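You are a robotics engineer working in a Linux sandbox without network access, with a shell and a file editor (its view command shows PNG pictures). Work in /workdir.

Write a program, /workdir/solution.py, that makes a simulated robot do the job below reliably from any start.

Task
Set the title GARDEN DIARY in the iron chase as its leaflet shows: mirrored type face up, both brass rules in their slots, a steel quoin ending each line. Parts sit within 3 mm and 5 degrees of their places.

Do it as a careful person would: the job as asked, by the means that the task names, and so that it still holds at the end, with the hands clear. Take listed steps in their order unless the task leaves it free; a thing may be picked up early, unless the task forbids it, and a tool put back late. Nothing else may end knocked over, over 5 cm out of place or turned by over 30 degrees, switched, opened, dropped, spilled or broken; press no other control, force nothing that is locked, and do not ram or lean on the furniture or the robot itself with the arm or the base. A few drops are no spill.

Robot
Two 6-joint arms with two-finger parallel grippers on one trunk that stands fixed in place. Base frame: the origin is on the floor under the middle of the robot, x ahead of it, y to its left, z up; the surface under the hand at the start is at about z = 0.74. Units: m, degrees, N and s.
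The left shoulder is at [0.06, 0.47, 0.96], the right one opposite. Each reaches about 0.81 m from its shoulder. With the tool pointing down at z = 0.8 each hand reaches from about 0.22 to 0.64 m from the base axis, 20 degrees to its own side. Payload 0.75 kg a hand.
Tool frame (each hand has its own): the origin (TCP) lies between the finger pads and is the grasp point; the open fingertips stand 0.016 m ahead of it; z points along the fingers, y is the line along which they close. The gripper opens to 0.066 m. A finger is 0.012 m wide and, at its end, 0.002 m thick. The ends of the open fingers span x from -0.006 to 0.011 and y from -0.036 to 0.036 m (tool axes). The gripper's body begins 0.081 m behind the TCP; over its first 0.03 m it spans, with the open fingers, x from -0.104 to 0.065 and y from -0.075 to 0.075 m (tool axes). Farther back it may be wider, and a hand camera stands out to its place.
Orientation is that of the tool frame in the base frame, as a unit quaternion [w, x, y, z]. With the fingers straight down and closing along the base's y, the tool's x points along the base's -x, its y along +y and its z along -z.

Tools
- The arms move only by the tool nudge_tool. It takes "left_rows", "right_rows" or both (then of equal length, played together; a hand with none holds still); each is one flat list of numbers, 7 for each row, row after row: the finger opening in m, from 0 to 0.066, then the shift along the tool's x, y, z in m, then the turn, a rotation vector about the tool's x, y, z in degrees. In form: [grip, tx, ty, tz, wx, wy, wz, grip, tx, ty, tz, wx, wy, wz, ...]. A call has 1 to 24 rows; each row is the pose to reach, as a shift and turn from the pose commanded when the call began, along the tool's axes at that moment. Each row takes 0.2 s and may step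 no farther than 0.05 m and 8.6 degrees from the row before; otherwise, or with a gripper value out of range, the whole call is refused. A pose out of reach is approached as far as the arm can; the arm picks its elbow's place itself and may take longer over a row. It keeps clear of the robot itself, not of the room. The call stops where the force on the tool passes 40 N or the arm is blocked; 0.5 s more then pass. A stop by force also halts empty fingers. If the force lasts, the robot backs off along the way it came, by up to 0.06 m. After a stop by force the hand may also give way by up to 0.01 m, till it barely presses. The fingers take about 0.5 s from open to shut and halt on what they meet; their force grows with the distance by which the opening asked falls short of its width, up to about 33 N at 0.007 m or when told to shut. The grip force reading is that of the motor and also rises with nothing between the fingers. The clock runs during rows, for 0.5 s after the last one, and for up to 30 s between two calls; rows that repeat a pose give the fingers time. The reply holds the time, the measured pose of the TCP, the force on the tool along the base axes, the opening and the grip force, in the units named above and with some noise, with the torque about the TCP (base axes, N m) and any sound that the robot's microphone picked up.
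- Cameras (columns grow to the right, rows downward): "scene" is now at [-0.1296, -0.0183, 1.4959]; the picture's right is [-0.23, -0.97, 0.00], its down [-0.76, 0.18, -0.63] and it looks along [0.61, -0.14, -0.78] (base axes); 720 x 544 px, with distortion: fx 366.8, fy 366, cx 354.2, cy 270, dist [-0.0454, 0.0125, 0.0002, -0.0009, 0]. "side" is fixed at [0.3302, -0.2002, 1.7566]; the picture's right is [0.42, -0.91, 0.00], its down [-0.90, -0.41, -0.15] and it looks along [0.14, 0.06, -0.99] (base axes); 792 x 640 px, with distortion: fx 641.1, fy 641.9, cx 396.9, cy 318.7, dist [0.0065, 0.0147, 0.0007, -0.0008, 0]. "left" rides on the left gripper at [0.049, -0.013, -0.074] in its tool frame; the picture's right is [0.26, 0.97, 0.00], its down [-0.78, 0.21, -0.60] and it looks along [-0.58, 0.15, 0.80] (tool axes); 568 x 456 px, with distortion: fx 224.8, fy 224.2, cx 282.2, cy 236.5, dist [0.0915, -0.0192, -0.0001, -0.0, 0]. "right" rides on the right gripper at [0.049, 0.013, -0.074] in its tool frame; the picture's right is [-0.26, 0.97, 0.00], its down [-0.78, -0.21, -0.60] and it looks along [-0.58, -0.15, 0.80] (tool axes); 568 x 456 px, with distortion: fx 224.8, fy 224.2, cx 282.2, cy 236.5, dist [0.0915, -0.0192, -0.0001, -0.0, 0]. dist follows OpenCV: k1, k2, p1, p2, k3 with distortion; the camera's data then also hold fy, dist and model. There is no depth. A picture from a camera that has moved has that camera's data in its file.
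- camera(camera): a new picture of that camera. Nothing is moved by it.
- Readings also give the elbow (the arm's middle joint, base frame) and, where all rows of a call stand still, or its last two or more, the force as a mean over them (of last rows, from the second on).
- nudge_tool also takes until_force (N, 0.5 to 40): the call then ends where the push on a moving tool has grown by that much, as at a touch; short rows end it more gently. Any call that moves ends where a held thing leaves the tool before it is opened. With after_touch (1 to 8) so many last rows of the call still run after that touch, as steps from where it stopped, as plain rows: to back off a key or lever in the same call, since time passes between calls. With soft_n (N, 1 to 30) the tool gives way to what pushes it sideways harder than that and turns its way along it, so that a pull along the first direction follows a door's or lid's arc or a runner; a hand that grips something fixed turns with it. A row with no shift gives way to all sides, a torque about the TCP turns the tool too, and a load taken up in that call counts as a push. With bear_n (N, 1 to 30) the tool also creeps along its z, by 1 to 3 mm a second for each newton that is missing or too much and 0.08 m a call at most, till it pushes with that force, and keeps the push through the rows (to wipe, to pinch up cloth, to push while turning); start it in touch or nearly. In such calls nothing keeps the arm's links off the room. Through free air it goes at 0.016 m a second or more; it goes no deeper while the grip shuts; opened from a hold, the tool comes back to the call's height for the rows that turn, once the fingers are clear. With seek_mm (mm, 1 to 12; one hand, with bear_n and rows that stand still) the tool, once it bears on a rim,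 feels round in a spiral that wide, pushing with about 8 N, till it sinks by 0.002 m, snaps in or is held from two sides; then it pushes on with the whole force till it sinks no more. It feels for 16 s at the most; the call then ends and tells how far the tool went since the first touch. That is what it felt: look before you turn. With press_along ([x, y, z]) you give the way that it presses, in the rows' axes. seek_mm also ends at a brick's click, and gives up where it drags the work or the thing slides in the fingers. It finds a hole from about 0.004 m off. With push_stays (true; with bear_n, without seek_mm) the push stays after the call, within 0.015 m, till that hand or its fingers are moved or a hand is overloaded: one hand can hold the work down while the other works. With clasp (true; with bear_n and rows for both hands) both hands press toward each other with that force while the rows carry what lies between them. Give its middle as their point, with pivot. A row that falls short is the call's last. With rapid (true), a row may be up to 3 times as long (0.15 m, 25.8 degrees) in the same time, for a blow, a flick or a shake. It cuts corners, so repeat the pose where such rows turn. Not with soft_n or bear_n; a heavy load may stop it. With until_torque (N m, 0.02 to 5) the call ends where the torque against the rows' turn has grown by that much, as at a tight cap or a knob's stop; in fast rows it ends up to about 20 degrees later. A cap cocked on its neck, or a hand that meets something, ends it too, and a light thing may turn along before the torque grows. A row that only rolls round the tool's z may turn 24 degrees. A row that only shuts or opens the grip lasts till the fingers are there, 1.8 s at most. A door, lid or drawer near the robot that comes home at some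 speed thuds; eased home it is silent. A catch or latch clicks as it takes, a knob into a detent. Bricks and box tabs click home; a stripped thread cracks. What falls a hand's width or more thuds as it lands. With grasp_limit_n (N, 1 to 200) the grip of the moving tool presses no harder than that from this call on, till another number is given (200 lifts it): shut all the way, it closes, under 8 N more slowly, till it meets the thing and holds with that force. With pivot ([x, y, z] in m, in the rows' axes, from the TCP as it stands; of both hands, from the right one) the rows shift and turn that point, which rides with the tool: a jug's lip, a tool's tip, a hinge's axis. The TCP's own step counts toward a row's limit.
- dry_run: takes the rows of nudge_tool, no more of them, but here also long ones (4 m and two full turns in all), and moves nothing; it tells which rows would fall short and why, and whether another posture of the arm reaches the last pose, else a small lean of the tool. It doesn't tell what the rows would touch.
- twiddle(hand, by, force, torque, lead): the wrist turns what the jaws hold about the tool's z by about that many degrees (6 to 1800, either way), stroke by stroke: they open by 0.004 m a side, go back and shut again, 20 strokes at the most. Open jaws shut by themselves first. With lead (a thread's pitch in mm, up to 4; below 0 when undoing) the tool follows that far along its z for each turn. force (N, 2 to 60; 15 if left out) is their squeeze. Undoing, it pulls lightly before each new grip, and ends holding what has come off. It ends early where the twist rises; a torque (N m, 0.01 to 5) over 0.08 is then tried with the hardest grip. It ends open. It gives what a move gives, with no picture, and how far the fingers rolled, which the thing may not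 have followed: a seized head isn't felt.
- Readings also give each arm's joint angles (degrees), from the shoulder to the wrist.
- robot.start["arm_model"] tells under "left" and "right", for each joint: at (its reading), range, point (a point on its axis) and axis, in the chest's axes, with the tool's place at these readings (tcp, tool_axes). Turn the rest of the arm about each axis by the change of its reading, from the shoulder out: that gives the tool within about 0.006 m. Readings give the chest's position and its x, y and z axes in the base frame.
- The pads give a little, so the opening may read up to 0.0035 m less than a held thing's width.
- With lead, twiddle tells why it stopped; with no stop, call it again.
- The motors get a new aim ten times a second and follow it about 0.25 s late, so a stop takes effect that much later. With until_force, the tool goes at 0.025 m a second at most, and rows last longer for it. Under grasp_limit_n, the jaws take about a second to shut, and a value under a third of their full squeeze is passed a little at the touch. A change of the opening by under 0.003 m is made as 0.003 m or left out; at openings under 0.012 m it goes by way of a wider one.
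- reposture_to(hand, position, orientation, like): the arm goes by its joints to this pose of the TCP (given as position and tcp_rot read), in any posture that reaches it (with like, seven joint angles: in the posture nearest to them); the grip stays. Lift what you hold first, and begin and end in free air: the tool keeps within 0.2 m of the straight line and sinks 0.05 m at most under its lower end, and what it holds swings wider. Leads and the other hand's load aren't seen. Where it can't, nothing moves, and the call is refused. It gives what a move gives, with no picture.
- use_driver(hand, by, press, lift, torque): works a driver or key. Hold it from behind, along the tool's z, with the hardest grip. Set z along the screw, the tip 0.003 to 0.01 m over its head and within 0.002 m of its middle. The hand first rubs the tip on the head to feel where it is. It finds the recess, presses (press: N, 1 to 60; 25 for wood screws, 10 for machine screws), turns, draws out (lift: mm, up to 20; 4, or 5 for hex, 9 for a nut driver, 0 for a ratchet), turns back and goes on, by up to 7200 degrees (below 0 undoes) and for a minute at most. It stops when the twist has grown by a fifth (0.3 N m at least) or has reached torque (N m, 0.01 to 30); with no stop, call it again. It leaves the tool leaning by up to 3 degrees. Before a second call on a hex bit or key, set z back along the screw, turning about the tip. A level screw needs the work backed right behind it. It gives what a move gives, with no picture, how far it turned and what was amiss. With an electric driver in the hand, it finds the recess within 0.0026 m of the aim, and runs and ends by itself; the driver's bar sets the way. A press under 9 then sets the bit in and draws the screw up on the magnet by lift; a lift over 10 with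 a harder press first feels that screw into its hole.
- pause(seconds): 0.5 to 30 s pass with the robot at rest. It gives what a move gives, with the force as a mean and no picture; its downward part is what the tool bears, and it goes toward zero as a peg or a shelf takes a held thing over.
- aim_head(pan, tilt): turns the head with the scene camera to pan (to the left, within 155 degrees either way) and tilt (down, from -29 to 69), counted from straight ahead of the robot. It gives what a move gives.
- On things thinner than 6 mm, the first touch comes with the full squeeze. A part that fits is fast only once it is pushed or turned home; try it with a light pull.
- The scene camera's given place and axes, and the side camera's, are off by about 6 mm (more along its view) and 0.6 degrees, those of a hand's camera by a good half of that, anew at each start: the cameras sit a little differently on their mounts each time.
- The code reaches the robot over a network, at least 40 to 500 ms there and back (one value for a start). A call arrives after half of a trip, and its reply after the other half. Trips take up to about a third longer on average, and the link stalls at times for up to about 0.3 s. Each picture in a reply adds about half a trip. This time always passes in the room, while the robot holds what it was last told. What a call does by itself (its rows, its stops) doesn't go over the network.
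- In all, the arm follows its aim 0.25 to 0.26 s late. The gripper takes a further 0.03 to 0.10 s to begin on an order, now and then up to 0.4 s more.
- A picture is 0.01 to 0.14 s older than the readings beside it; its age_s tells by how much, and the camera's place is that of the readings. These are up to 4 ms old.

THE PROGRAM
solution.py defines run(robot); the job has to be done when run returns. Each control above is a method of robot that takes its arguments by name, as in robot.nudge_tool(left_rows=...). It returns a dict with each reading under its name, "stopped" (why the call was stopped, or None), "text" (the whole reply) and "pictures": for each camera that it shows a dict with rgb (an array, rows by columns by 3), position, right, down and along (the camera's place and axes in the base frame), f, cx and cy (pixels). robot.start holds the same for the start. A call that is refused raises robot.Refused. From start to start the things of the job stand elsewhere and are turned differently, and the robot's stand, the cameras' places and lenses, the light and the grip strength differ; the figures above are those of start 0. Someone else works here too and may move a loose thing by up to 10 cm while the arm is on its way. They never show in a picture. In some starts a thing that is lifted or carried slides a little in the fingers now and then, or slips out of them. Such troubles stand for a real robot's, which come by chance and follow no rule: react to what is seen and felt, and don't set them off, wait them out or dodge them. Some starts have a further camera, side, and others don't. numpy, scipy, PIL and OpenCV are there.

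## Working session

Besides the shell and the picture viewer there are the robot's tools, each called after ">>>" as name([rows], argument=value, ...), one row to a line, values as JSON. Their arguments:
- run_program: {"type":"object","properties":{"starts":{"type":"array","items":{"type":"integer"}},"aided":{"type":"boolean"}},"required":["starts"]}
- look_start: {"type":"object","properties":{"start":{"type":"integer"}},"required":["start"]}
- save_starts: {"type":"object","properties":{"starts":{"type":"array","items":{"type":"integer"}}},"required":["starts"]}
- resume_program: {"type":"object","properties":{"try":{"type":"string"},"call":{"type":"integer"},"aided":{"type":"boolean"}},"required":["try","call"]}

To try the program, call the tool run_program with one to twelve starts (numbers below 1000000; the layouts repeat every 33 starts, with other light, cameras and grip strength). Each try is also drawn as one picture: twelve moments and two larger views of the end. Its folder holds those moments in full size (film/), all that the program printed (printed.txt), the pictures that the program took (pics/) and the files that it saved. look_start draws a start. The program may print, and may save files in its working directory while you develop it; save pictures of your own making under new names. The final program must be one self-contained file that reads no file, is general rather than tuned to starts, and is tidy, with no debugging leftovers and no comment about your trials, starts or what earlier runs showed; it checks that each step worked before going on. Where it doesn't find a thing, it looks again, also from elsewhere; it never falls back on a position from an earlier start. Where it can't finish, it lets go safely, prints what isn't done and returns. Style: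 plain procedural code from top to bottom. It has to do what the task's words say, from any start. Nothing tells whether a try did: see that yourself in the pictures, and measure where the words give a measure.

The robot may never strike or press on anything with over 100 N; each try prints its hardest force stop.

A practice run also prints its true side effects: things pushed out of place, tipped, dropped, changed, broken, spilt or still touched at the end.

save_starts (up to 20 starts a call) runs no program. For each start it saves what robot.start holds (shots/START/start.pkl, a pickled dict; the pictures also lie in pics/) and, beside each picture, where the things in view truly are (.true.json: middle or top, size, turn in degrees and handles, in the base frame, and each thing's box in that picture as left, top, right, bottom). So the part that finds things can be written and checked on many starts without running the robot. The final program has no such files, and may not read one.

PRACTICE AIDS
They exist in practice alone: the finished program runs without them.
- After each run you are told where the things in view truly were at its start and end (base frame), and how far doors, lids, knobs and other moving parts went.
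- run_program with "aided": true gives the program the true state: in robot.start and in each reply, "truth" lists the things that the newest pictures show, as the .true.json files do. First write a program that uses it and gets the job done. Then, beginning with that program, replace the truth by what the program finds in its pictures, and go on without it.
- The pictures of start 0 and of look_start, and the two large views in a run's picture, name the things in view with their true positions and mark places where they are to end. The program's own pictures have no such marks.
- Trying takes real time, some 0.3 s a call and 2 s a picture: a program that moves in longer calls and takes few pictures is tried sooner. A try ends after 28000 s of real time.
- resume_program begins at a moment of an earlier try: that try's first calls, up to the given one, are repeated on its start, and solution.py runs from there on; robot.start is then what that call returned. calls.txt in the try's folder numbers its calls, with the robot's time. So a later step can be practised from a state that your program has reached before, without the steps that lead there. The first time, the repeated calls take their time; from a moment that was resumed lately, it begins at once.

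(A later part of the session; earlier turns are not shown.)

View /workdir/tmp/a.png

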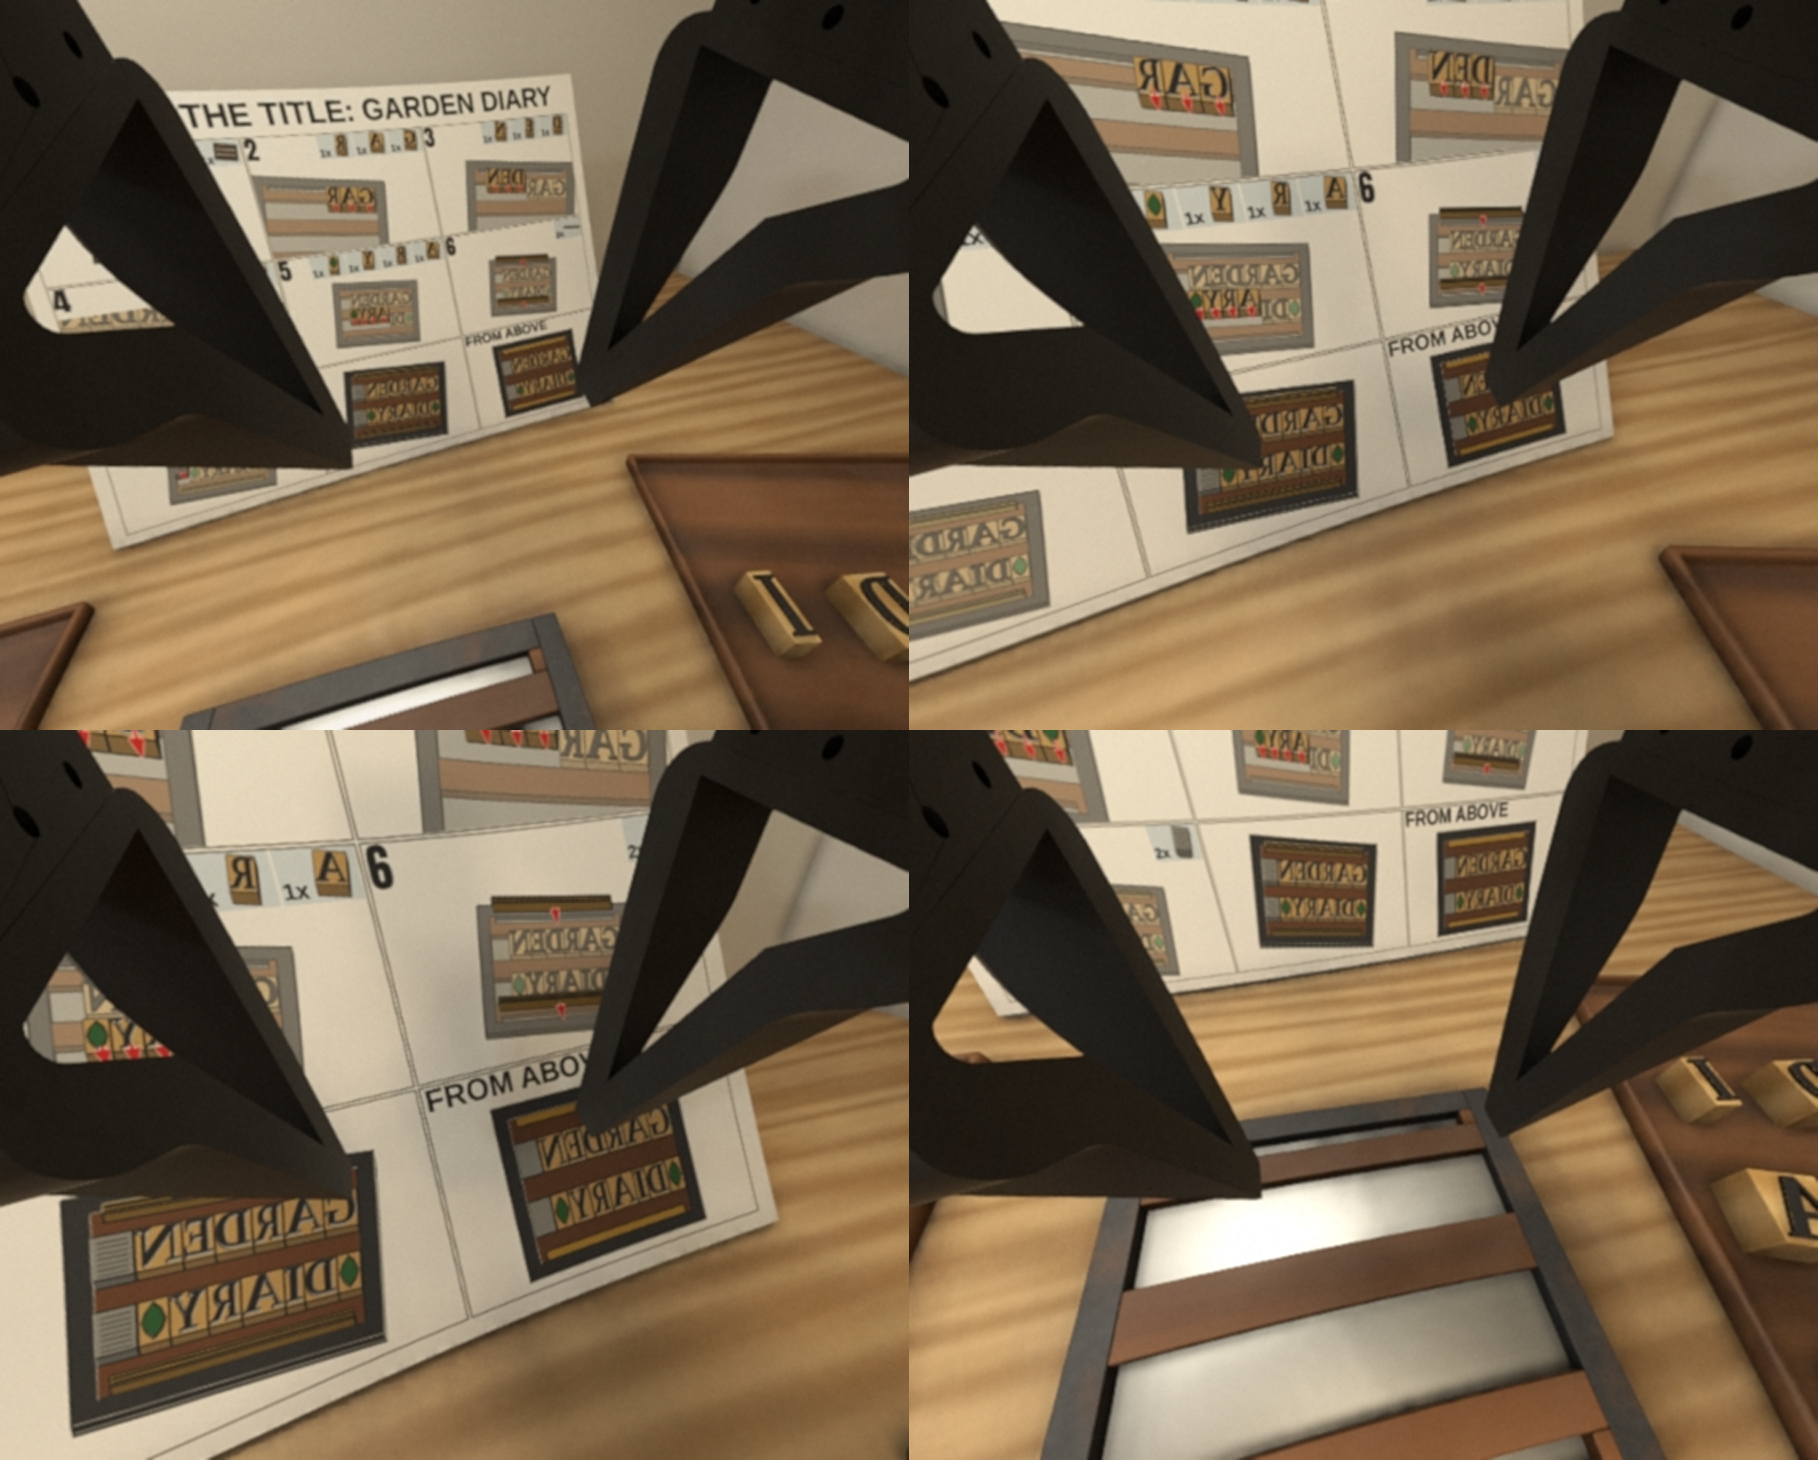

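```bash
cd /workdir; mkdir -p dev; cat > dev/kin.py <<'E'
import numpy as np
from scipy.spatial.transform import Rotation as Rot
J6=[0,1,3,4,5,6]
def quat(q): return Rot.from_quat([q[1],q[2],q[3],q[0]]).as_matrix()
def toquat(R):
    q=Rot.from_matrix(R).as_quat(); return [float(q[3]),float(q[0]),float(q[1]),float(q[2])]
DOWN=np.diag([-1.,1.,-1.])
def rot(v):
    v=np.asarray(v,float); a=np.linalg.norm(v)
    if a<1e-12: return np.eye(3)
    k=v/a; K=np.array([[0,-k[2],k[1]],[k[2],0,-k[0]],[-k[1],k[0],0]])
    return np.eye(3)+np.sin(a)*K+(1-np.cos(a))*K@K
def rvec(R): return Rot.from_matrix(R).as_rotvec()
def Rz(a): return rot([0,0,np.radians(a)])
def Ry(a): return rot([0,np.radians(a),0])
def Rx(a): return rot([np.radians(a),0,0])
def pose(R,p):
    T=np.eye(4);T[:3,:3]=R;T[:3,3]=p;return T
def inv(T): return pose(T[:3,:3].T,-T[:3,:3].T@T[:3,3])
def ortho(R):
    u,_,v=np.linalg.svd(R);return u@v
class Chain:
    def __init__(s,start,h):
        m=start['arm_model'][h]
        c=np.array(start['chest position']).round(3)
        s.q0=np.radians(np.array(m['at'])[J6]); s.pt=np.array(m['point'])[J6]+c
        a=np.array(m['axis'])[J6]; s.ax=a/np.linalg.norm(a,axis=1)[:,None]
        s.T0=pose(ortho(np.array(m['tool_axes']).T),np.array(m['tcp'])+c)
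        s.lim=np.radians(np.array(m['range'])[J6])
    def fk(s,q,jac=False):
        T=np.eye(4);ax=[];pt=[]
        for i in range(6):
            ax.append(T[:3,:3]@s.ax[i]);pt.append(T[:3,:3]@s.pt[i]+T[:3,3])
            R=rot(s.ax[i]*(q[i]-s.q0[i]));T=T@pose(R,s.pt[i]-R@s.pt[i])
        T=T@s.T0
        if not jac: return T
        ax=np.array(ax);pt=np.array(pt)
        return T,np.vstack([np.cross(ax,T[:3,3]-pt).T,ax.T]),ax,pt
    def ik(s,T,q):
        q=np.array(q,float)
        for i in range(60):
            F,J,_,_=s.fk(q,True)
            e=np.r_[T[:3,3]-F[:3,3],rvec(T[:3,:3]@F[:3,:3].T)]
            if np.abs(e).max()<1e-7: break
            d=np.linalg.solve(J.T@J+1e-7*np.eye(6),J.T@e)
            q+=d*min(1,0.3/np.abs(d).max())
        return q
def readq(r,h): return np.radians(np.array(r[h+'_joint angles'])[J6])
def readT(r,h): return pose(quat(r[h+'_tcp_rot']),r[h+'_position'])
def camT(p): return pose(ortho(np.array([p['right'],p['down'],p['along']]).T),p['position'])
class Dev:
    def __init__(s,robot):
        s.r=robot; s.ch={h:Chain(robot.start,h) for h in('left','right')}
        s.cmd={h:readT(robot.start,h) for h in s.ch}; s.last=robot.start; s.log=[]; s.g={h:0.066 for h in s.ch}
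    def repos(s,h,T):
        s.last=s.r.reposture_to(hand=h,position=[float(x) for x in T[:3,3]],orientation=toquat(T[:3,:3]),like=s.last[h+'_joint angles'])
        s.cmd[h]=T.copy(); s.rec(h,'repos'); return s.last
    def rec(s,h,tag):
        s.log.append(dict(tag=tag,h=h,cmd=s.cmd[h].copy(),g=s.g[h],r={k:v for k,v in s.last.items() if k not in('pictures','text')}))
    def move(s,h,T,g=None,step=0.04,hold=0,tag='move',**kw):
        if g is not None: s.g[h]=g
        D=inv(s.cmd[h])@T; d=D[:3,3]; w=np.degrees(rvec(D[:3,:3]))
        n=int(max(np.linalg.norm(d)/step,np.linalg.norm(w)/8))+1
        if n+hold>24:
            s.move(h,s.cmd[h]@pose(rot(np.radians(w)/2),d/2),step=step); return s.move(h,T,step=step,hold=hold,tag=tag,**kw)
        rows=[]
        for i in list(range(1,n+1))+[n]*hold: rows+=[s.g[h],*(d*i/n),*(w*i/n)]
        s.last=s.r.nudge_tool(**{h+'_rows':[float(x) for x in rows]},**kw)
        if s.last['stopped']: print('STOPPED',s.last['stopped'])
        s.cmd[h]=T.copy(); s.rec(h,tag); return s.last
    def shot(s,c,tag=''):
        r=s.r.camera(camera=c); p=r['pictures'][c]
        s.log[-1].setdefault('pics',[]).append(dict(p,cam=c,tag=tag,truth=r.get('truth'))); return p
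    def save(s):
        import pickle
        pickle.dump(dict(start=s.r.start,log=s.log),open('log.pkl','wb'))
E
cat > solution.py <<'E'
import sys; sys.path.insert(0,'/workdir/dev')
from kin import *
def run(robot):
    D=Dev(robot); h='right'; C=D.ch[h]
    T0=pose(DOWN,[0.45,-0.15,0.83])
    D.repos(h,T0); print(D.last['text']); D.shot(h)
    q0=C.ik(T0,readq(D.last,h))
    for j in range(6):
        for a in [0.5,1,1.5,2,2.5,3,2.5,2,1.5,1,.5,0,-.5,-1,-1.5,-2,-2.5,-3,0]:
            q=q0.copy(); q[j]+=np.radians(a)
            D.move(h,C.fk(q),tag=f'j{j} {a}')
            if a in (3,2,1,0,-1,-2,-3): D.shot(h)
    D.save()
E
```

```text
(no output)
```

>>> run_program(starts=[9])

```text
start 9: the program ran to its end; ended at 110 s after 176 calls; force stops 0; side effects: none; picture: runs/005_start9/film.png
truly, at the start (base frame, m): iron chase middle [0.482, -0.147, 0.748], turned -95.0 degrees; letter g type middle [0.477, 0.11, 0.756], turned -97.0 degrees; letter a type middle [0.456, -0.345, 0.756], turned -112.0 degrees; letter r type middle [0.543, 0.054, 0.756], turned -99.0 degrees; letter d type middle [0.506, -0.416, 0.756], turned -101.0 degrees; letter e type middle [0.411, 0.167, 0.756], turned -88.0 degrees; letter n type middle [0.376, -0.378, 0.756], turned -108.0 degrees; leaf ornament middle [0.36, -0.429, 0.756], turned -113.0 degrees; letter d type middle [0.407, 0.059, 0.756], turned -92.0 degrees; letter i type middle [0.521, -0.364, 0.756], turned -102.0 degrees; letter a type middle [0.479, 0.164, 0.756], turned -90.0 degrees; letter r type middle [0.426, -0.449, 0.756], turned -108.0 degrees; letter y type middle [0.409, 0.113, 0.756], turned -92.0 degrees; leaf ornament middle [0.441, -0.397, 0.756], turned -108.0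 degrees; brass rule middle [0.432, -0.503, 0.756], turned -16.0 degrees; steel quoin middle [0.475, 0.056, 0.755], turned -96.0 degrees
truly, at the end (base frame, m): iron chase middle [0.482, -0.147, 0.748], turned -95.0 degrees; letter g type middle [0.477, 0.11, 0.756], turned -97.0 degrees; letter a type middle [0.456, -0.345, 0.756], turned -112.0 degrees; letter r type middle [0.543, 0.054, 0.756], turned -99.0 degrees; letter d type middle [0.506, -0.416, 0.756], turned -101.0 degrees; letter e type middle [0.411, 0.167, 0.756], turned -88.0 degrees; letter n type middle [0.376, -0.378, 0.756], turned -108.0 degrees; leaf ornament middle [0.36, -0.429, 0.756], turned -113.0 degrees; letter d type middle [0.407, 0.059, 0.756], turned -92.0 degrees; letter i type middle [0.521, -0.364, 0.756], turned -102.0 degrees; letter a type middle [0.479, 0.164, 0.756], turned -90.0 degrees; letter r type middle [0.426, -0.449, 0.756], turned -108.0 degrees; letter y type middle [0.409, 0.113, 0.756], turned -92.0 degrees; leaf ornament middle [0.441, -0.397, 0.756], turned -108.0 degrees; brass rule middle [0.432, -0.503, 0.756], turned -16.0 degrees; steel quoin middle [0.475, 0.056, 0.755], turned -96.0 degrees
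t: 1.5
left_position: [0.3386, 0.0989, 1.0401]
left_tcp_rot: [-0.005, 0.002, 1.0, 0.006]
left_force: [3.2, -4.1, 2.4]
left_wrist_torque: [0.14, 0.06, -0.02]
left_finger_gap: 0.0661
left_gripper_force: 0.0
left_joint angles: [53.1, 22.2, 0.0, 63.2, 0.1, 95.6, 52.9]
left_elbow: [0.1611, 0.3352, 1.2151]
right_position: [0.449, -0.1522, 0.8267]
right_tcp_rot: [-0.002, 0.003, 1.0, -0.003]
right_force: [1.1, -0.1, 1.8]
right_wrist_torque: [-0.06, 0.13, -0.06]
right_finger_gap: 0.0661
right_gripper_force: 0.0
right_joint angles: [39.2, 38.7, 0.0, 77.1, 0.0, 64.7, 39.5]
right_elbow: [0.241, -0.322, 1.1569]
chest position: [-0.0001, 0.0001, 0.9599]
chest axes: [[1.0, 0.0, 0.0], [0.0, 1.0, 0.0], [0.0, 0.0, 1.0]]
head pan, tilt: [-9.5, 49.7]
```

```bash
cd /workdir; cat > tmp/an1.py <<'E'
import sys; sys.path.insert(0,'/workdir/dev')
from kin import *; import pickle
L=pickle.load(open('runs/005_start9/log.pkl','rb')); C=Chain(L['start'],'right'); h='right'
np.set_printoptions(precision=2,suppress=True,linewidth=200)
for e in L['log']:
    r=e['r']; q=readq(r,h); qc=C.ik(e['cmd'],q); qt=C.ik(readT(r,h),q)
    s=''
    if 'pics' in e:
        X=inv(readT(r,h))@camT(e['pics'][0]); s=str(X[:3,3]*1000)
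    print('%9s'%e['tag'],np.degrees(q-qc),np.degrees(qt-q),(np.array(r[h+'_position'])-e['cmd'][:3,3])*1000,r[h+'_force'],s)
E
python3 tmp/an1.py | cut -c1-175 | awk 'NR<=60 || NR%2==0'
```

```text
    repos [-0.17  0.23  0.31 -0.04 -0.07  0.19] [ 0.09 -0.08  0.12 -0.1  -0.11  0.14] [-1.  -2.2 -3.3] [1.1, -0.1, 1.8] [ 48.78  13.06 -74.59]
   j0 0.5 [-0.07  0.23  0.41 -0.04 -0.17  0.29] [-0.    0.08 -0.09 -0.01  0.02  0.05] [-1.09 -1.89 -4.2 ] [1.4, 1.6, 2.4] 
     j0 1 [-0.17  0.33  0.51 -0.04 -0.27  0.09] [ 0.03 -0.   -0.09 -0.01  0.01  0.11] [-0.86 -2.46 -4.8 ] [-0.5, -0.2, 1.6] [ 49.4   12.74 -74.98]
   j0 1.5 [-0.27  0.33  0.51 -0.04 -0.27  0.09] [ 0.04 -0.03 -0.01 -0.01 -0.03 -0.05] [-0.49 -3.2  -4.9 ] [0.0, -0.6, 2.0] 
     j0 2 [-0.17  0.33  0.51 -0.04 -0.27  0.09] [-0.04  0.04 -0.12  0.07  0.09 -0.03] [-0.69 -2.92 -5.  ] [-0.4, -1.0, 1.7] [ 49.53  12.93 -74.88]
   j0 2.5 [-0.07  0.33  0.51 -0.04 -0.27  0.19] [ 0.01 -0.02  0.04 -0.   -0.11  0.09] [-1.47 -2.21 -5.3 ] [-0.2, -0.1, 1.0] 
     j0 3 [-0.17  0.33  0.51 -0.04 -0.27  0.19] [-0.01 -0.04  0.11 -0.   -0.15  0.02] [-0.92 -3.07 -5.4 ] [-0.3, -1.0, 1.0] [ 49.19  13.01 -75.08]
   j0 2.5 [ 0.23  0.33  0.61 -0.04 -0.27  0.19] [ 0.06  0.02 -0.03 -0.02 -0.   -0.  ] [-3.97 -0.31 -5.7 ] [-3.7, -2.2, 1.7] 
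     j0 2 [ 0.13  0.43  0.61 -0.04 -0.07  0.09] [ 0.01  0.03 -0.03  0.05 -0.07  0.1 ] [-3.79 -1.62 -6.7 ] [-5.5, -4.1, 1.2] [ 49.38  12.92 -75.03]
   j0 1.5 [ 0.23  0.53  0.41 -0.04  0.23  0.09] [ 0.03  0.03  0.01  0.01  0.01 -0.03] [-4.89 -1.3  -6.8 ] [-5.0, -5.1, 0.3] 
     j0 1 [ 0.23  0.63  0.31 -0.04  0.03  0.09] [-0.04  0.   -0.01  0.04 -0.06 -0.15] [-3.46 -0.66 -6.9 ] [0.3, -0.2, 1.1] [ 49.02  12.92 -74.84]
   j0 0.5 [ 0.23  0.73  0.21 -0.04  0.33 -0.01] [ 0.03 -0.04 -0.02  0.    0.01 -0.01] [-4.39 -0.79 -6.9 ] [-7.1, -4.6, 1.0] 
     j0 0 [ 0.33  0.73  0.21 -0.04 -0.07 -0.01] [-0.04 -0.02 -0.04 -0.05  0.    0.  ] [-3.3  0.3 -7. ] [-2.9, -1.5, 0.2] [ 49.47  12.75 -74.74]
  j0 -0.5 [ 0.13  0.73  0.21 -0.04  0.03 -0.21] [ 0.01  0.07 -0.1   0.    0.12  0.1 ] [-3.08 -0.98 -7.5 ] [-3.0, -2.0, 0.6] 
    j0 -1 [ 0.33  0.83  0.21 -0.24  0.03 -0.11] [ 0.01 -0.06 -0.02 -0.06 -0.04  0.04] [-3.53 -0.14 -7.6 ] [1.6, 1.3, 1.7] [ 48.66  12.76 -75.11]
  j0 -1.5 [ 0.23  0.83  0.21 -0.04  0.13 -0.11] [ 0.06 -0.13  0.17 -0.   -0.15  0.07] [-4.44 -0.38 -7.9 ] [-3.2, -2.3, 0.0] 
    j0 -2 [ 0.13  0.83  0.21  0.06  0.13 -0.31] [-0.06 -0.1   0.15  0.07 -0.14  0.05] [-3.63 -1.39 -8.  ] [-0.6, -0.6, 0.9] [ 48.72  12.81 -74.97]
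  j0 -2.5 [ 0.03  0.83  0.21  0.06  0.13 -0.11] [ 0.07  0.01 -0.07 -0.04  0.04  0.  ] [-3.29 -1.18 -8.  ] [-0.8, 0.0, 1.4] 
    j0 -3 [ 0.23  0.83  0.31  0.06 -0.17 -0.21] [-0.01 -0.06  0.02  0.   -0.11  0.05] [-3.51  0.15 -8.3 ] [0.0, -0.3, 0.4] [ 49.75  12.64 -75.12]
     j0 0 [ 0.03  0.83  0.21  0.06 -0.17 -0.11] [-0.03  0.01 -0.03  0.11  0.06 -0.07] [-2.4 -1.2 -8.2] [3.5, 2.2, 0.6] [ 49.43  13.2  -75.02]
   j1 0.5 [ 0.03  0.33  0.51  0.06 -0.37 -0.11] [ 0.05  0.02 -0.02  0.01  0.02  0.05] [-2.51 -0.77 -5.3 ] [2.6, 1.9, 2.3] 
     j1 1 [ 0.03  0.53  0.51  0.06  0.03 -0.21] [ 0.03  0.01 -0.13 -0.02  0.09  0.02] [-3.49 -2.01 -6.42] [-4.5, -2.7, 1.1] [ 49.16  12.83 -74.95]
   j1 1.5 [ 0.03  0.33  0.51  0.06 -0.17 -0.21] [-0.02 -0.03  0.05  0.06 -0.06 -0.05] [-2.84 -1.63 -5.14] [-2.1, -2.0, 1.4] 
     j1 2 [ 0.03  0.33  0.51 -0.24 -0.07 -0.11] [ 0.05  0.02  0.   -0.07 -0.04  0.1 ] [-2.56 -2.43 -5.27] [-4.3, -3.7, 1.8] [ 48.91  13.12 -75.07]
   j1 2.5 [ 0.03  0.43  0.41 -0.04  0.03 -0.21] [-0.01  0.06 -0.06  0.1   0.14 -0.02] [-3.35 -2.2  -5.72] [-4.5, -4.5, 0.8] 
     j1 3 [ 0.03  0.33  0.41  0.06 -0.07 -0.21] [ 0.02  0.04 -0.   -0.01 -0.03  0.13] [-2.81 -1.45 -4.98] [-4.2, -3.0, 1.0] [ 49.33  12.69 -74.09]
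   j1 2.5 [ 0.03  1.03  0.31 -0.04  0.03 -0.21] [ 0.01 -0.04  0.01  0.07 -0.    0.13] [-3.95 -2.6  -9.92] [1.0, 0.1, -0.3] 
     j1 2 [ 0.03  1.53  0.31  0.06  0.23 -0.31] [ 0.01  0.01 -0.17  0.02  0.17  0.09] [ -5.36  -3.53 -13.87] [0.9, 0.6, -1.2] [ 49.19  12.75 -74.79]
   j1 1.5 [ 0.03  1.93  0.31  0.06  0.33 -0.01] [-0.    0.08 -0.1   0.03  0.04  0.  ] [ -6.44  -4.53 -18.24] [1.9, 1.9, -2.2] 
     j1 1 [ 0.03  2.13  0.21  0.06  0.03 -0.11] [-0.04  0.02  0.06  0.1  -0.02  0.03] [ -5.89  -4.21 -19.92] [5.3, 4.4, -3.6] [ 49.24  13.17 -74.95]
   j1 0.5 [ 0.03  2.23  0.31 -0.04  0.03 -0.11] [-0.03  0.02 -0.07  0.05  0.07 -0.01] [ -5.81  -4.67 -20.7 ] [4.2, 3.4, -3.4] 
     j1 0 [ 0.03  2.33  0.31 -0.14  0.13 -0.11] [-0.01  0.03 -0.1   0.01  0.07  0.08] [ -5.8  -5.  -21.5] [1.7, 2.2, -4.7] [ 49.19  13.08 -74.93]
  j1 -0.5 [ 0.03  2.33  0.21 -0.14 -0.17 -0.11] [-0.01 -0.05  0.1   0.02 -0.06  0.07] [ -4.86  -4.21 -21.41] [4.5, 3.6, -3.1] 
    j1 -1 [ 0.03  2.23  0.21 -0.24  0.03 -0.11] [ 0.01  0.05 -0.06 -0.02  0.06  0.04] [ -4.69  -4.39 -20.72] [3.4, 2.4, -3.4] [ 49.2   13.09 -74.7 ]
  j1 -1.5 [ 0.03  2.13  0.21 -0.14 -0.17 -0.11] [-0.05 -0.02  0.1   0.06 -0.1  -0.1 ] [ -4.    -3.75 -20.05] [5.7, 4.3, -2.4] 
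    j1 -2 [ 0.03  2.43  0.21 -0.14  0.23 -0.11] [-0.03  0.03  0.03  0.03  0.04 -0.07] [ -5.67  -5.08 -22.79] [-0.3, 1.0, -3.3] [ 49.15  13.29 -74.98]
  j1 -2.5 [ 0.03  2.43  0.21 -0.04  0.33 -0.21] [-0.06  0.04 -0.14 -0.02  0.12 -0.02] [ -5.21  -4.79 -22.13] [1.3, 1.6, -3.9] 
    j1 -3 [ 0.03  2.53  0.21 -0.04  0.23 -0.21] [-0.03  0.03 -0.1  -0.05  0.02  0.02] [ -4.93  -4.38 -23.18] [2.3, 0.7, -4.8] [ 49.2  12.9 -75.6]
     j1 0 [ 0.03  0.53  0.21 -0.04  0.03 -0.21] [-0.04 -0.01  0.03 -0.04 -0.13 -0.11] [-1.5 -1.6 -5.6] [-2.5, -1.8, 1.1] [ 49.22  13.3  -74.52]
   j2 0.5 [ 0.03  0.73 -0.09 -0.04 -0.17  0.09] [-0.04 -0.1   0.09  0.03 -0.06  0.03] [-0.48 -0.48 -5.45] [-1.9, -2.0, 1.9] 
     j2 1 [ 0.03  0.83 -0.29 -0.04 -0.07  0.09] [ 0.    0.07 -0.09 -0.04  0.1   0.1 ] [-0.05  0.06 -6.02] [2.9, 2.6, 1.6] [ 49.33  12.75 -74.57]
   j2 1.5 [ 0.03  0.83 -0.59 -0.04  0.13  0.09] [-0.01  0.07 -0.03  0.01  0.04  0.06] [ 0.61  0.6  -4.91] [1.5, 0.4, -0.1] 
     j2 2 [ 0.03  0.93 -0.49 -0.04  0.03  0.09] [-0.01 -0.02 -0.   -0.05 -0.01  0.09] [ 0.47  0.36 -5.54] [-0.2, -0.7, 1.1] [ 49.25  12.88 -75.15]
   j2 2.5 [ 0.03  0.93 -0.49 -0.04  0.13  0.09] [-0.08 -0.06  0.01  0.08 -0.09 -0.03] [ 0.55  0.13 -5.28] [1.2, 1.8, 1.0] 
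     j2 3 [ 0.03  0.93 -0.29 -0.04  0.23  0.09] [ 0.   -0.06  0.02 -0.01 -0.09 -0.03] [-0.95 -0.58 -6.16] [-0.4, -1.0, 0.9] [ 48.8   12.81 -74.96]
   j2 2.5 [ 0.03  0.93  0.21 -0.04  0.03  0.09] [-0.01 -0.04  0.    0.01 -0.05  0.06] [-2.75 -2.07 -8.48] [0.9, 1.0, 0.3] 
     j2 2 [ 0.03  0.93  0.31 -0.04  0.23  0.09] [-0.04 -0.03  0.03  0.02 -0.04 -0.08] [-3.73 -3.14 -9.14] [-4.7, -3.8, 0.8] [ 49.1   13.2  -75.38]
   j2 1.5 [0.03 0.93 0.51 0.06 0.23 0.09] [ 0.   -0.03  0.05  0.04 -0.01  0.02] [ -5.29  -3.5  -10.21] [-3.7, -2.4, 0.7] 
     j2 1 [0.03 0.93 0.61 0.06 0.23 0.09] [-0.03  0.   -0.01 -0.    0.02  0.  ] [ -5.25  -4.04 -10.72] [-3.3, -3.2, -0.3] [ 49.2   13.14 -74.82]
   j2 0.5 [ 0.03  0.93  0.61 -0.04  0.23  0.19] [-0.02 -0.02 -0.05  0.07  0.    0.04] [ -4.98  -3.78 -10.45] [-4.3, -3.0, 0.2] 
     j2 0 [ 0.03  0.93  0.71 -0.04  0.13  0.19] [ 0.01 -0.02 -0.06 -0.07  0.18  0.02] [ -5.4  -4.4 -10.9] [-4.1, -2.8, -0.5] [ 48.93  13.05 -74.75]
  j2 -0.5 [ 0.03  0.93  0.51 -0.04  0.13  0.19] [-0.01  0.02 -0.05 -0.09  0.09  0.  ] [ -4.2   -3.71 -10.48] [-4.5, -3.7, 0.4] 
    j2 -1 [ 0.03  0.93  0.61 -0.14  0.13  0.19] [-0.03 -0.04 -0.03  0.07  0.05 -0.04] [ -4.49  -3.9  -10.58] [-4.4, -3.6, -0.3] [ 49.03  13.   -74.92]
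  j2 -1.5 [0.03 0.93 0.21 0.06 0.33 0.19] [-0.05  0.02 -0.06  0.03 -0.01 -0.02] [-3.26 -2.48 -9.21] [-2.2, -1.4, 0.7] 
    j2 -2 [0.03 0.93 0.31 0.16 0.23 0.19] [-0.04 -0.05  0.02 -0.02  0.01  0.09] [-3.82 -2.55 -9.46] [-1.8, -1.4, 1.8] [ 49.23  13.2  -74.79]
  j2 -2.5 [ 0.03  0.93  0.71  0.16 -0.07 -0.11] [-0.01  0.03 -0.12  0.02  0.15  0.06] [ -4.86  -2.91 -11.44] [-1.9, -1.9, -0.2] 
    j2 -3 [ 0.03  0.93  0.51  0.16 -0.07 -0.11] [-0.03 -0.02 -0.03  0.01  0.08  0.04] [ -3.88  -2.45 -10.54] [-4.4, -3.8, -0.7] [ 49.31  12.79 -74.76]
     j2 0 [ 0.03  0.93 -0.19  0.06  0.03 -0.01] [-0.01 -0.05  0.15 -0.05 -0.13  0.04] [-1.3 -0.7 -7.5] [2.7, 2.5, -0.1] [ 49.25  12.9  -74.42]
   j3 0.5 [ 0.03  0.93  0.11 -0.34 -0.17 -0.01] [-0.02  0.04 -0.02  0.01  0.02 -0.04] [-1.2  -2.12 -8.91] [2.4, 2.5, 0.0] 
     j3 1 [ 0.03  0.93  0.11 -0.14  0.13  0.09] [-0.01  0.01  0.01 -0.09  0.03  0.06] [-2.31 -2.55 -8.73] [-1.4, -2.2, -0.3] [ 49.22  13.31 -75.  ]
     j3 2 [ 0.03  0.93  0.11 -0.24 -0.07 -0.01] [-0.02  0.06 -0.09  0.02  0.11 -0.06] [-1.64 -2.11 -8.8 ] [1.9, 1.2, -0.7] [ 49.08  13.08 -74.94]
     j3 3 [ 0.03  0.93  0.11 -0.04  0.13 -0.21] [-0.06  0.01  0.02  0.07 -0.03 -0.1 ] [-2.48 -2.18 -8.83] [-0.3, 1.6, 1.1] [ 49.33  13.27 -74.91]
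     j3 2 [ 0.03  0.93  0.11  0.26  0.13 -0.11] [-0.01  0.04 -0.02  0.03  0.09 -0.06] [-3.44 -1.31 -8.8 ] [-1.4, -2.1, -0.6] [ 49.12  13.1  -75.02]
     j3 1 [0.03 0.93 0.11 0.06 0.03 0.09] [-0.02  0.02  0.04  0.08 -0.04 -0.11] [-2.71 -1.45 -8.93] [-1.5, -0.5, 1.2] [ 48.97  13.27 -74.83]
     j3 0 [ 0.03  0.93  0.11  0.26  0.13 -0.11] [-0.04  0.06  0.01  0.05  0.01 -0.03] [-3.3 -1.5 -9.2] [-4.0, -2.5, -0.2] [ 49.11  13.04 -75.17]
    j3 -1 [ 0.03  1.03  0.11  0.06 -0.07  0.19] [-0.04  0.01 -0.12  0.1   0.11 -0.06] [-2.21 -1.27 -9.02] [1.0, 0.1, 1.4] [ 49.59  13.05 -74.91]
    j3 -2 [ 0.03  1.03  0.11  0.26 -0.07 -0.01] [-0.06 -0.02 -0.06  0.08  0.09 -0.09] [-2.64 -1.05 -9.1 ] [-2.0, -0.8, 0.2] [ 49.26  13.11 -74.85]
    j3 -3 [ 0.03  1.03  0.11  0.36  0.13 -0.01] [-0.02 -0.   -0.08  0.07 -0.02 -0.01] [-3.18 -0.76 -9.12] [-2.6, -1.5, 0.3] [ 49.38  12.83 -74.91]
   j4 0.5 [ 0.03  1.03  0.11 -0.04 -0.17 -0.01] [-0.07  0.05 -0.14  0.05  0.09 -0.14] [-1.45 -1.49 -9.31] [-1.2, -0.3, 0.2] 
   j4 1.5 [ 0.03  1.03  0.11 -0.04  0.03 -0.01] [-0.   -0.05  0.06 -0.07 -0.08  0.09] [-2.36 -1.98 -9.27] [-2.2, -0.9, 0.0] 
   j4 2.5 [ 0.03  1.03  0.11 -0.04 -0.37 -0.11] [-0.03 -0.04 -0.    0.14 -0.04  0.07] [-1.36 -0.68 -9.09] [0.6, 0.9, -0.4] 
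   j4 2.5 [ 0.03  1.03  0.11 -0.04  0.13 -0.11] [ 0.02 -0.03  0.07 -0.01 -0.07  0.07] [-2.96 -2.08 -9.39] [3.6, 2.0, -0.1] 
   j4 1.5 [ 0.03  1.03  0.41  0.06 -0.27 -0.01] [ 0.    0.03  0.01 -0.09 -0.01  0.06] [ -3.16  -2.28 -11.07] [4.9, 3.4, 0.3] 
   j4 0.5 [ 0.03  1.03  0.21 -0.04  0.23 -0.01] [-0.    0.01 -0.02  0.   -0.01 -0.05] [-3.45 -2.59 -9.91] [-0.4, 0.1, 0.3] 
  j4 -0.5 [ 0.03  1.03  0.21  0.06  0.13 -0.11] [-0.02  0.02 -0.06  0.02 -0.01 -0.03] [-3.15 -2.11 -9.91] [2.9, 1.2, 0.0] 
  j4 -1.5 [ 0.03  1.03  0.41 -0.04  0.13 -0.11] [-0.   -0.08  0.07  0.04 -0.06  0.03] [ -4.24  -3.12 -10.67] [-2.3, -1.7, 0.0] 
  j4 -2.5 [ 0.03  1.03  0.41  0.06  0.13 -0.11] [-0.02 -0.01 -0.    0.04 -0.02 -0.04] [ -4.24  -2.92 -10.99] [-0.3, 1.2, 0.3] 
     j4 0 [ 0.03  1.03  0.41  0.06 -0.57 -0.11] [-0.01  0.01 -0.04 -0.07  0.06  0.03] [ -2.3  -1.6 -10.8] [1.9, 0.9, -0.8] [ 49.27  13.05 -74.85]
     j5 1 [ 0.03  1.03  0.41  0.06  0.03 -0.21] [-0.01  0.04 -0.09 -0.03  0.05  0.03] [ -3.8  -2.7 -10.8] [-1.8, -1.4, 0.6] [ 49.2   12.92 -74.95]
     j5 2 [ 0.03  1.03  0.41  0.06  0.03 -0.31] [-0.01  0.05 -0.14 -0.02  0.09  0.03] [ -3.7  -2.6 -10.7] [-2.0, -1.2, 0.2] [ 49.24  13.15 -74.97]
     j5 3 [ 0.03  1.03  0.31  0.06  0.03 -0.01] [-0.02  0.05 -0.04 -0.    0.09 -0.02] [ -3.7   -2.59 -10.7 ] [0.7, 0.7, 0.5] [ 49.08  13.   -75.18]
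     j5 2 [0.03 1.03 0.41 0.06 0.03 0.49] [-0.02  0.05 -0.14 -0.01  0.09  0.03] [ -3.7  -2.6 -10.7] [0.9, 0.0, -0.2] [ 49.34  12.87 -74.87]
     j5 1 [0.03 1.03 0.31 0.06 0.03 0.29] [-0.01  0.08 -0.09 -0.03  0.11 -0.02] [ -3.6  -2.5 -10.7] [-1.1, -1.8, -0.3] [ 49.21  12.83 -74.96]
     j5 0 [ 0.03  1.03  0.31  0.06 -0.07  0.19] [-0.04  0.05 -0.03  0.06  0.11 -0.02] [ -3.5  -2.5 -10.7] [-2.0, -1.5, 0.4] [ 49.36  13.15 -75.02]
    j5 -1 [ 0.03  1.03  0.31 -0.04 -0.07  0.39] [-0.01  0.01  0.03  0.07  0.01  0.05] [ -3.4  -2.4 -10.6] [-1.9, -1.9, -1.2] [ 49.03  13.03 -75.11]
    j5 -2 [ 0.03  1.03  0.31 -0.04 -0.07  0.59] [-0.02  0.01 -0.04  0.05  0.08 -0.07] [ -3.2  -2.4 -10.3] [0.7, 1.1, 0.6] [ 49.31  13.22 -74.71]
    j5 -3 [ 0.03  1.03  0.31 -0.04 -0.07  0.49] [-0.01  0.02 -0.09  0.04  0.11  0.01] [ -3.1   -2.31 -10.2 ] [1.1, 0.8, 0.4] [ 49.5   13.01 -74.69]
```

```bash
cd /workdir; cat > solution.py <<'E'
import sys; sys.path.insert(0,'/workdir/dev')
from kin import *
def run(robot):
    D=Dev(robot); h='right'; C=D.ch[h]
    D.repos('left',pose(DOWN,[0.33,0.25,0.98]))
    D.repos(h,pose(DOWN,[0.45,-0.15,0.93]))
    c=np.array([0.482,-0.147,0])
    for yaw in [0,-45,-90,-135,-90,0,45,90,135,90,0]:
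        for z,off in [(0.92,0.03),(0.86,0.04),(0.81,-0.0),(0.81,0.07),(0.86,-0.02)]:
            R=Rz(yaw)
            D.move(h,pose(R@DOWN,c+R@[off,0,0]+[0,0,z]),tag=f'chase {yaw} {z} {off}'); D.shot(h)
    for g in [0.066,0.05,0.04,0.032,0.02,0.008,0.0]:
        D.move(h,pose(DOWN,[0.42,-0.15,0.9]),g=g,hold=4,tag=f'gap {g}'); D.shot(h)
    D.move(h,pose(DOWN,[0.42,-0.15,0.9]),g=0.066,hold=2)
    for p in [(0.456,-0.345),(0.506,-0.416),(0.521,-0.364),(0.376,-0.378),(0.36,-0.429),(0.426,-0.449),(0.441,-0.397),(0.39,-0.33),(0.432,-0.503)]:
        for z,off in [(0.88,0.03),(0.80,0.03),(0.80,0.0)]:
            D.move(h,pose(Rz(-15)@DOWN,[p[0]+off,p[1],z]),tag=f'part {p} {z} {off}'); D.shot(h)
    D.move(h,pose(DOWN,[0.45,-0.25,0.92]))
    for p in [(0.66,-0.24,0.87),(0.70,-0.25,0.86),(0.715,-0.26,0.855),(0.72,-0.245,0.85),(0.715,-0.235,0.845),(0.70,-0.21,0.85)]:
        D.move(h,pose(Ry(-30)@DOWN,p),tag=f'leaflet {p}'); D.shot(h)
    D.move(h,pose(DOWN,[0.40,-0.3,0.95]))
    h='left'
    D.move(h,pose(DOWN,[0.42,0.12,0.92]))
    for p in [(0.477,0.11),(0.543,0.054),(0.411,0.167),(0.407,0.059),(0.479,0.164),(0.409,0.113),(0.475,0.056),(0.46,0.22)]:
        for z,off in [(0.88,0.0),(0.80,0.02),(0.80,-0.01)]:
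            D.move(h,pose(Ry(-20 if p[0]>0.5 else -5)@DOWN,[p[0]+off,p[1],z]),tag=f'part {p} {z} {off}'); D.shot(h)
    for g in [0.066,0.05,0.04,0.032,0.02,0.008,0.0]:
        D.move(h,pose(DOWN,[0.35,0.1,0.9]),g=g,hold=4,tag=f'gap {g}'); D.shot(h)
    D.shot('scene');D.shot('side')
    D.save()
E
```

```text
(no output)
```

>>> run_program(starts=[9])

```text
start 9: the program ran to its end; ended at 196 s after 260 calls; force stops 3, the hardest at 43 N; side effects: none; picture: runs/006_start9/film.png
truly, at the start (base frame, m): iron chase middle [0.482, -0.147, 0.748], turned -95.0 degrees; letter g type middle [0.477, 0.11, 0.756], turned -97.0 degrees; letter a type middle [0.456, -0.345, 0.756], turned -112.0 degrees; letter r type middle [0.543, 0.054, 0.756], turned -99.0 degrees; letter d type middle [0.506, -0.416, 0.756], turned -101.0 degrees; letter e type middle [0.411, 0.167, 0.756], turned -88.0 degrees; letter n type middle [0.376, -0.378, 0.756], turned -108.0 degrees; leaf ornament middle [0.36, -0.429, 0.756], turned -113.0 degrees; letter d type middle [0.407, 0.059, 0.756], turned -92.0 degrees; letter i type middle [0.521, -0.364, 0.756], turned -102.0 degrees; letter a type middle [0.479, 0.164, 0.756], turned -90.0 degrees; letter r type middle [0.426, -0.449, 0.756], turned -108.0 degrees; letter y type middle [0.409, 0.113, 0.756], turned -92.0 degrees; leaf ornament middle [0.441, -0.397, 0.756], turned -108.0 degrees; brass rule middle [0.432, -0.503, 0.756], turned -16.0 degrees; steel quoin middle [0.475, 0.056, 0.755], turned -96.0 degrees
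truly, at the end (base frame, m): iron chase middle [0.482, -0.147, 0.748], turned -95.0 degrees; letter g type middle [0.476, 0.111, 0.756], turned -97.0 degrees; letter a type middle [0.455, -0.342, 0.756], turned -116.0 degrees; letter r type middle [0.542, 0.053, 0.756], turned -99.0 degrees; letter d type middle [0.506, -0.416, 0.756], turned -101.0 degrees; letter e type middle [0.41, 0.166, 0.756], turned -89.0 degrees; letter n type middle [0.369, -0.38, 0.756], turned -115.0 degrees; leaf ornament middle [0.36, -0.429, 0.756], turned -113.0 degrees; letter d type middle [0.406, 0.058, 0.756], turned -93.0 degrees; letter i type middle [0.521, -0.364, 0.756], turned -102.0 degrees; letter a type middle [0.478, 0.163, 0.756], turned -91.0 degrees; letter r type middle [0.426, -0.449, 0.756], turned -108.0 degrees; letter y type middle [0.408, 0.112, 0.756], turned -92.0 degrees; leaf ornament middle [0.441, -0.397, 0.756], turned -108.0 degrees; brass rule middle [0.432, -0.503, 0.756], turned -16.0 degrees; steel quoin middle [0.474, 0.056, 0.755], turned -96.0 degrees
STOPPED stopped in row 3 (right hand): the force on the tool passed its limit at 40 N (the readings are from after the stop); the commanded pose is now the measured one
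STOPPED stopped in row 2 (right hand): the force on the tool passed its limit at 43 N (the readings are from after the stop); the commanded pose is now the measured one
STOPPED stopped in row 2 (right hand): the force on the tool passed its limit at 43 N (the readings are from after the stop); the commanded pose is now the measured one
```

```bash
cd /workdir; cat > tmp/an2.py <<'E'
import sys; sys.path.insert(0,'/workdir/dev')
from kin import *; import pickle,cv2
L=pickle.load(open('runs/006_start9/log.pkl','rb'))
np.set_printoptions(precision=1,suppress=True,linewidth=200)
for i,e in enumerate(L['log']):
    r=e['r'];h=e['h']
    if r['stopped'] or i%6==0 or 64<i<75: print(i,e['tag'],(np.array(r[h+'_position'])-e['cmd'][:3,3])*1000,r[h+'_force'],r[h+'_joint angles'],bool(r['stopped']))
def sheet(idx,name,cols=3,f=1.15):
    ims=[cv2.resize(L['log'][i]['pics'][0]['rgb'][:,:,::-1],None,fx=f,fy=f,interpolation=cv2.INTER_CUBIC) for i in idx]
    for i,im in zip(idx,ims): cv2.putText(im,str(i),(5,20),0,.7,(0,255,0),2)
    cv2.imwrite(name,np.vstack([np.hstack(ims[k:k+cols]) for k in range(0,len(ims),cols)]))
sheet([2,3,5,12,13,14,15,16,59],'tmp/a.png')
E
python3 tmp/an2.py
```

```text
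0 repos [-1.  -0.7 -8.5] [4.7, -4.7, 0.2] [39.4, 1.2, 0.0, 105.7, 0.0, 74.6, 39.1] False
6 chase 0 0.86 -0.02 [ -2.1  -2.4 -18.9] [8.1, 6.8, -1.6] [38.7, 40.5, 0.0, 70.8, 0.0, 70.8, 38.5] False
12 chase -90 0.92 0.03 [ -3.4  -1.6 -22.2] [1.2, 1.5, -4.2] [34.9, 36.8, 0.0, 66.2, -0.1, 79.8, 124.5] False
18 chase -135 0.86 0.04 [-1.3  1.5 -0.9] [0.0, 1.4, 2.7] [37.1, 33.9, 0.0, 79.1, -0.1, 67.4, 171.9] False
24 chase -90 0.81 -0.0 [-6.5 -2.7 -7.4] [-6.5, -5.5, 0.7] [37.7, 45.7, 0.0, 68.8, 0.0, 66.7, 127.5] False
30 chase 0 0.81 0.07 [ -4.3  -5.7 -11.3] [-9.9, -6.5, 1.5] [33.0, 61.3, 0.0, 39.0, 0.1, 81.2, 33.3] False
36 chase 45 0.86 -0.02 [ 40.4  41.7 -83.6] [-0.2, 0.3, 0.7] [38.0, 62.7, 0.0, 40.7, 0.0, 81.4, -7.0] True
40 chase 90 0.81 0.07 [ 26.3 -32.9 -36.8] [-1.3, -0.7, 2.9] [38.6, 60.2, 0.0, 46.1, 0.4, 74.5, -24.6] True
42 chase 135 0.92 0.03 [  7.1 -20.2 -32.5] [-7.6, -6.5, -0.6] [38.3, 38.2, 0.0, 65.6, 0.3, 77.0, -69.5] False
48 chase 90 0.86 0.04 [ 14.5 -30.4 -26.8] [-0.1, 0.6, 3.7] [37.2, 47.6, 0.0, 58.9, 0.3, 73.6, -26.1] False
54 chase 0 0.81 -0.0 [ -3.7 -20.8 -28.9] [1.3, 0.4, 2.8] [35.7, 45.3, 0.0, 74.3, 0.4, 60.3, 62.1] False
60 gap 0.032 [ -0.7   3.  -42.3] [0.9, 0.7, -2.1] [41.8, 33.2, 0.0, 80.5, 0.4, 67.9, 68.6] False
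65 part (0.456, -0.345) 0.88 0.03 [-94.9  -3.9 -36.7] [5.2, 2.4, -2.8] [19.8, 13.6, 0.0, 116.8, 0.7, 50.9, 61.3] False
66 part (0.456, -0.345) 0.8 0.03 [-91.8  -3.1 -17.6] [0.5, -0.9, 8.3] [19.8, 21.8, 0.0, 119.6, 0.8, 38.2, 61.6] True
67 part (0.456, -0.345) 0.8 0.0 [-83.9   9.9 -17.4] [6.0, 2.6, 3.1] [23.2, 19.6, 0.0, 123.6, 0.5, 35.7, 65.3] False
68 part (0.506, -0.416) 0.88 0.03 [-138.   -19.5  -28.8] [-0.1, -0.4, -4.8] [5.4, 10.4, 0.0, 119.7, 0.9, 50.5, 47.0] False
69 part (0.506, -0.416) 0.8 0.03 [-127.4  -18.3  -15.3] [0.8, 0.9, 2.7] [5.4, 20.7, 0.0, 121.0, 1.2, 37.6, 46.5] False
70 part (0.506, -0.416) 0.8 0.0 [-125.    -6.7  -23.3] [5.5, 1.1, -2.6] [7.9, 19.3, 0.0, 126.1, 1.3, 34.9, 48.9] False
71 part (0.521, -0.364) 0.88 0.03 [-112.4  -32.9  -25.8] [-0.3, -0.2, -2.7] [10.5, 17.0, 0.0, 108.8, 1.0, 54.9, 52.2] False
72 part (0.521, -0.364) 0.8 0.03 [-104.7  -30.8  -14.2] [0.7, 0.0, 1.8] [10.6, 26.0, 0.0, 110.7, 1.0, 42.7, 52.2] False
73 part (0.521, -0.364) 0.8 0.0 [-103.4  -17.8  -23.5] [6.0, 1.4, -3.6] [13.5, 24.6, 0.0, 116.0, 1.1, 39.8, 54.8] False
74 part (0.376, -0.378) 0.88 0.03 [-96.9  36.  -19.2] [3.9, 2.3, -1.6] [26.9, -0.9, 0.0, 132.8, 0.7, 47.6, 68.7] False
78 part (0.36, -0.429) 0.8 0.03 [-113.6   52.8  -15.5] [1.7, 0.2, 1.0] [23.1, 6.7, 0.0, 146.0, 0.9, 26.2, 64.4] False
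84 part (0.441, -0.397) 0.8 0.03 [-112.9    8.8  -13.6] [1.0, 1.3, 2.2] [15.0, 15.3, 0.0, 130.3, 1.0, 33.5, 56.1] False
90 part (0.432, -0.503) 0.8 0.03 [-159.6   26.8  -14.6] [1.8, 0.3, 2.1] [-2.2, 7.5, 0.0, 144.4, 2.0, 27.3, 38.0] False
96 leaflet (0.72, -0.245, 0.85) [ -76.  -122.9  -18.8] [-8.6, -2.8, 1.4] [16.4, 43.1, 0.0, 73.4, -28.4, 44.7, 60.9] False
102 part (0.477, 0.11) 0.8 0.02 [ -7.2  -0.3 -10.1] [-6.2, 5.5, 2.1] [41.1, 52.0, 0.0, 59.2, -3.6, 66.5, 42.0] False
108 part (0.411, 0.167) 0.8 0.02 [-6.8  1.8 -6.5] [-4.1, 3.2, 2.2] [41.1, 35.3, 0.0, 91.1, -4.4, 51.2, 43.5] False
114 part (0.479, 0.164) 0.8 0.02 [-6.7  2.1 -6.1] [-5.4, 4.6, 1.3] [36.3, 44.6, 0.0, 72.9, -3.7, 59.9, 37.8] False
120 part (0.475, 0.056) 0.8 0.02 [ -6.8   3.1 -10.2] [-8.0, 7.6, 1.3] [45.1, 61.7, 0.0, 39.9, -4.0, 76.3, 45.7] False
126 gap 0.05 [ -2.3   3.6 -19.1] [0.3, 0.0, -2.9] [51.9, 28.5, 0.0, 83.9, -0.1, 69.6, 51.6] False
```

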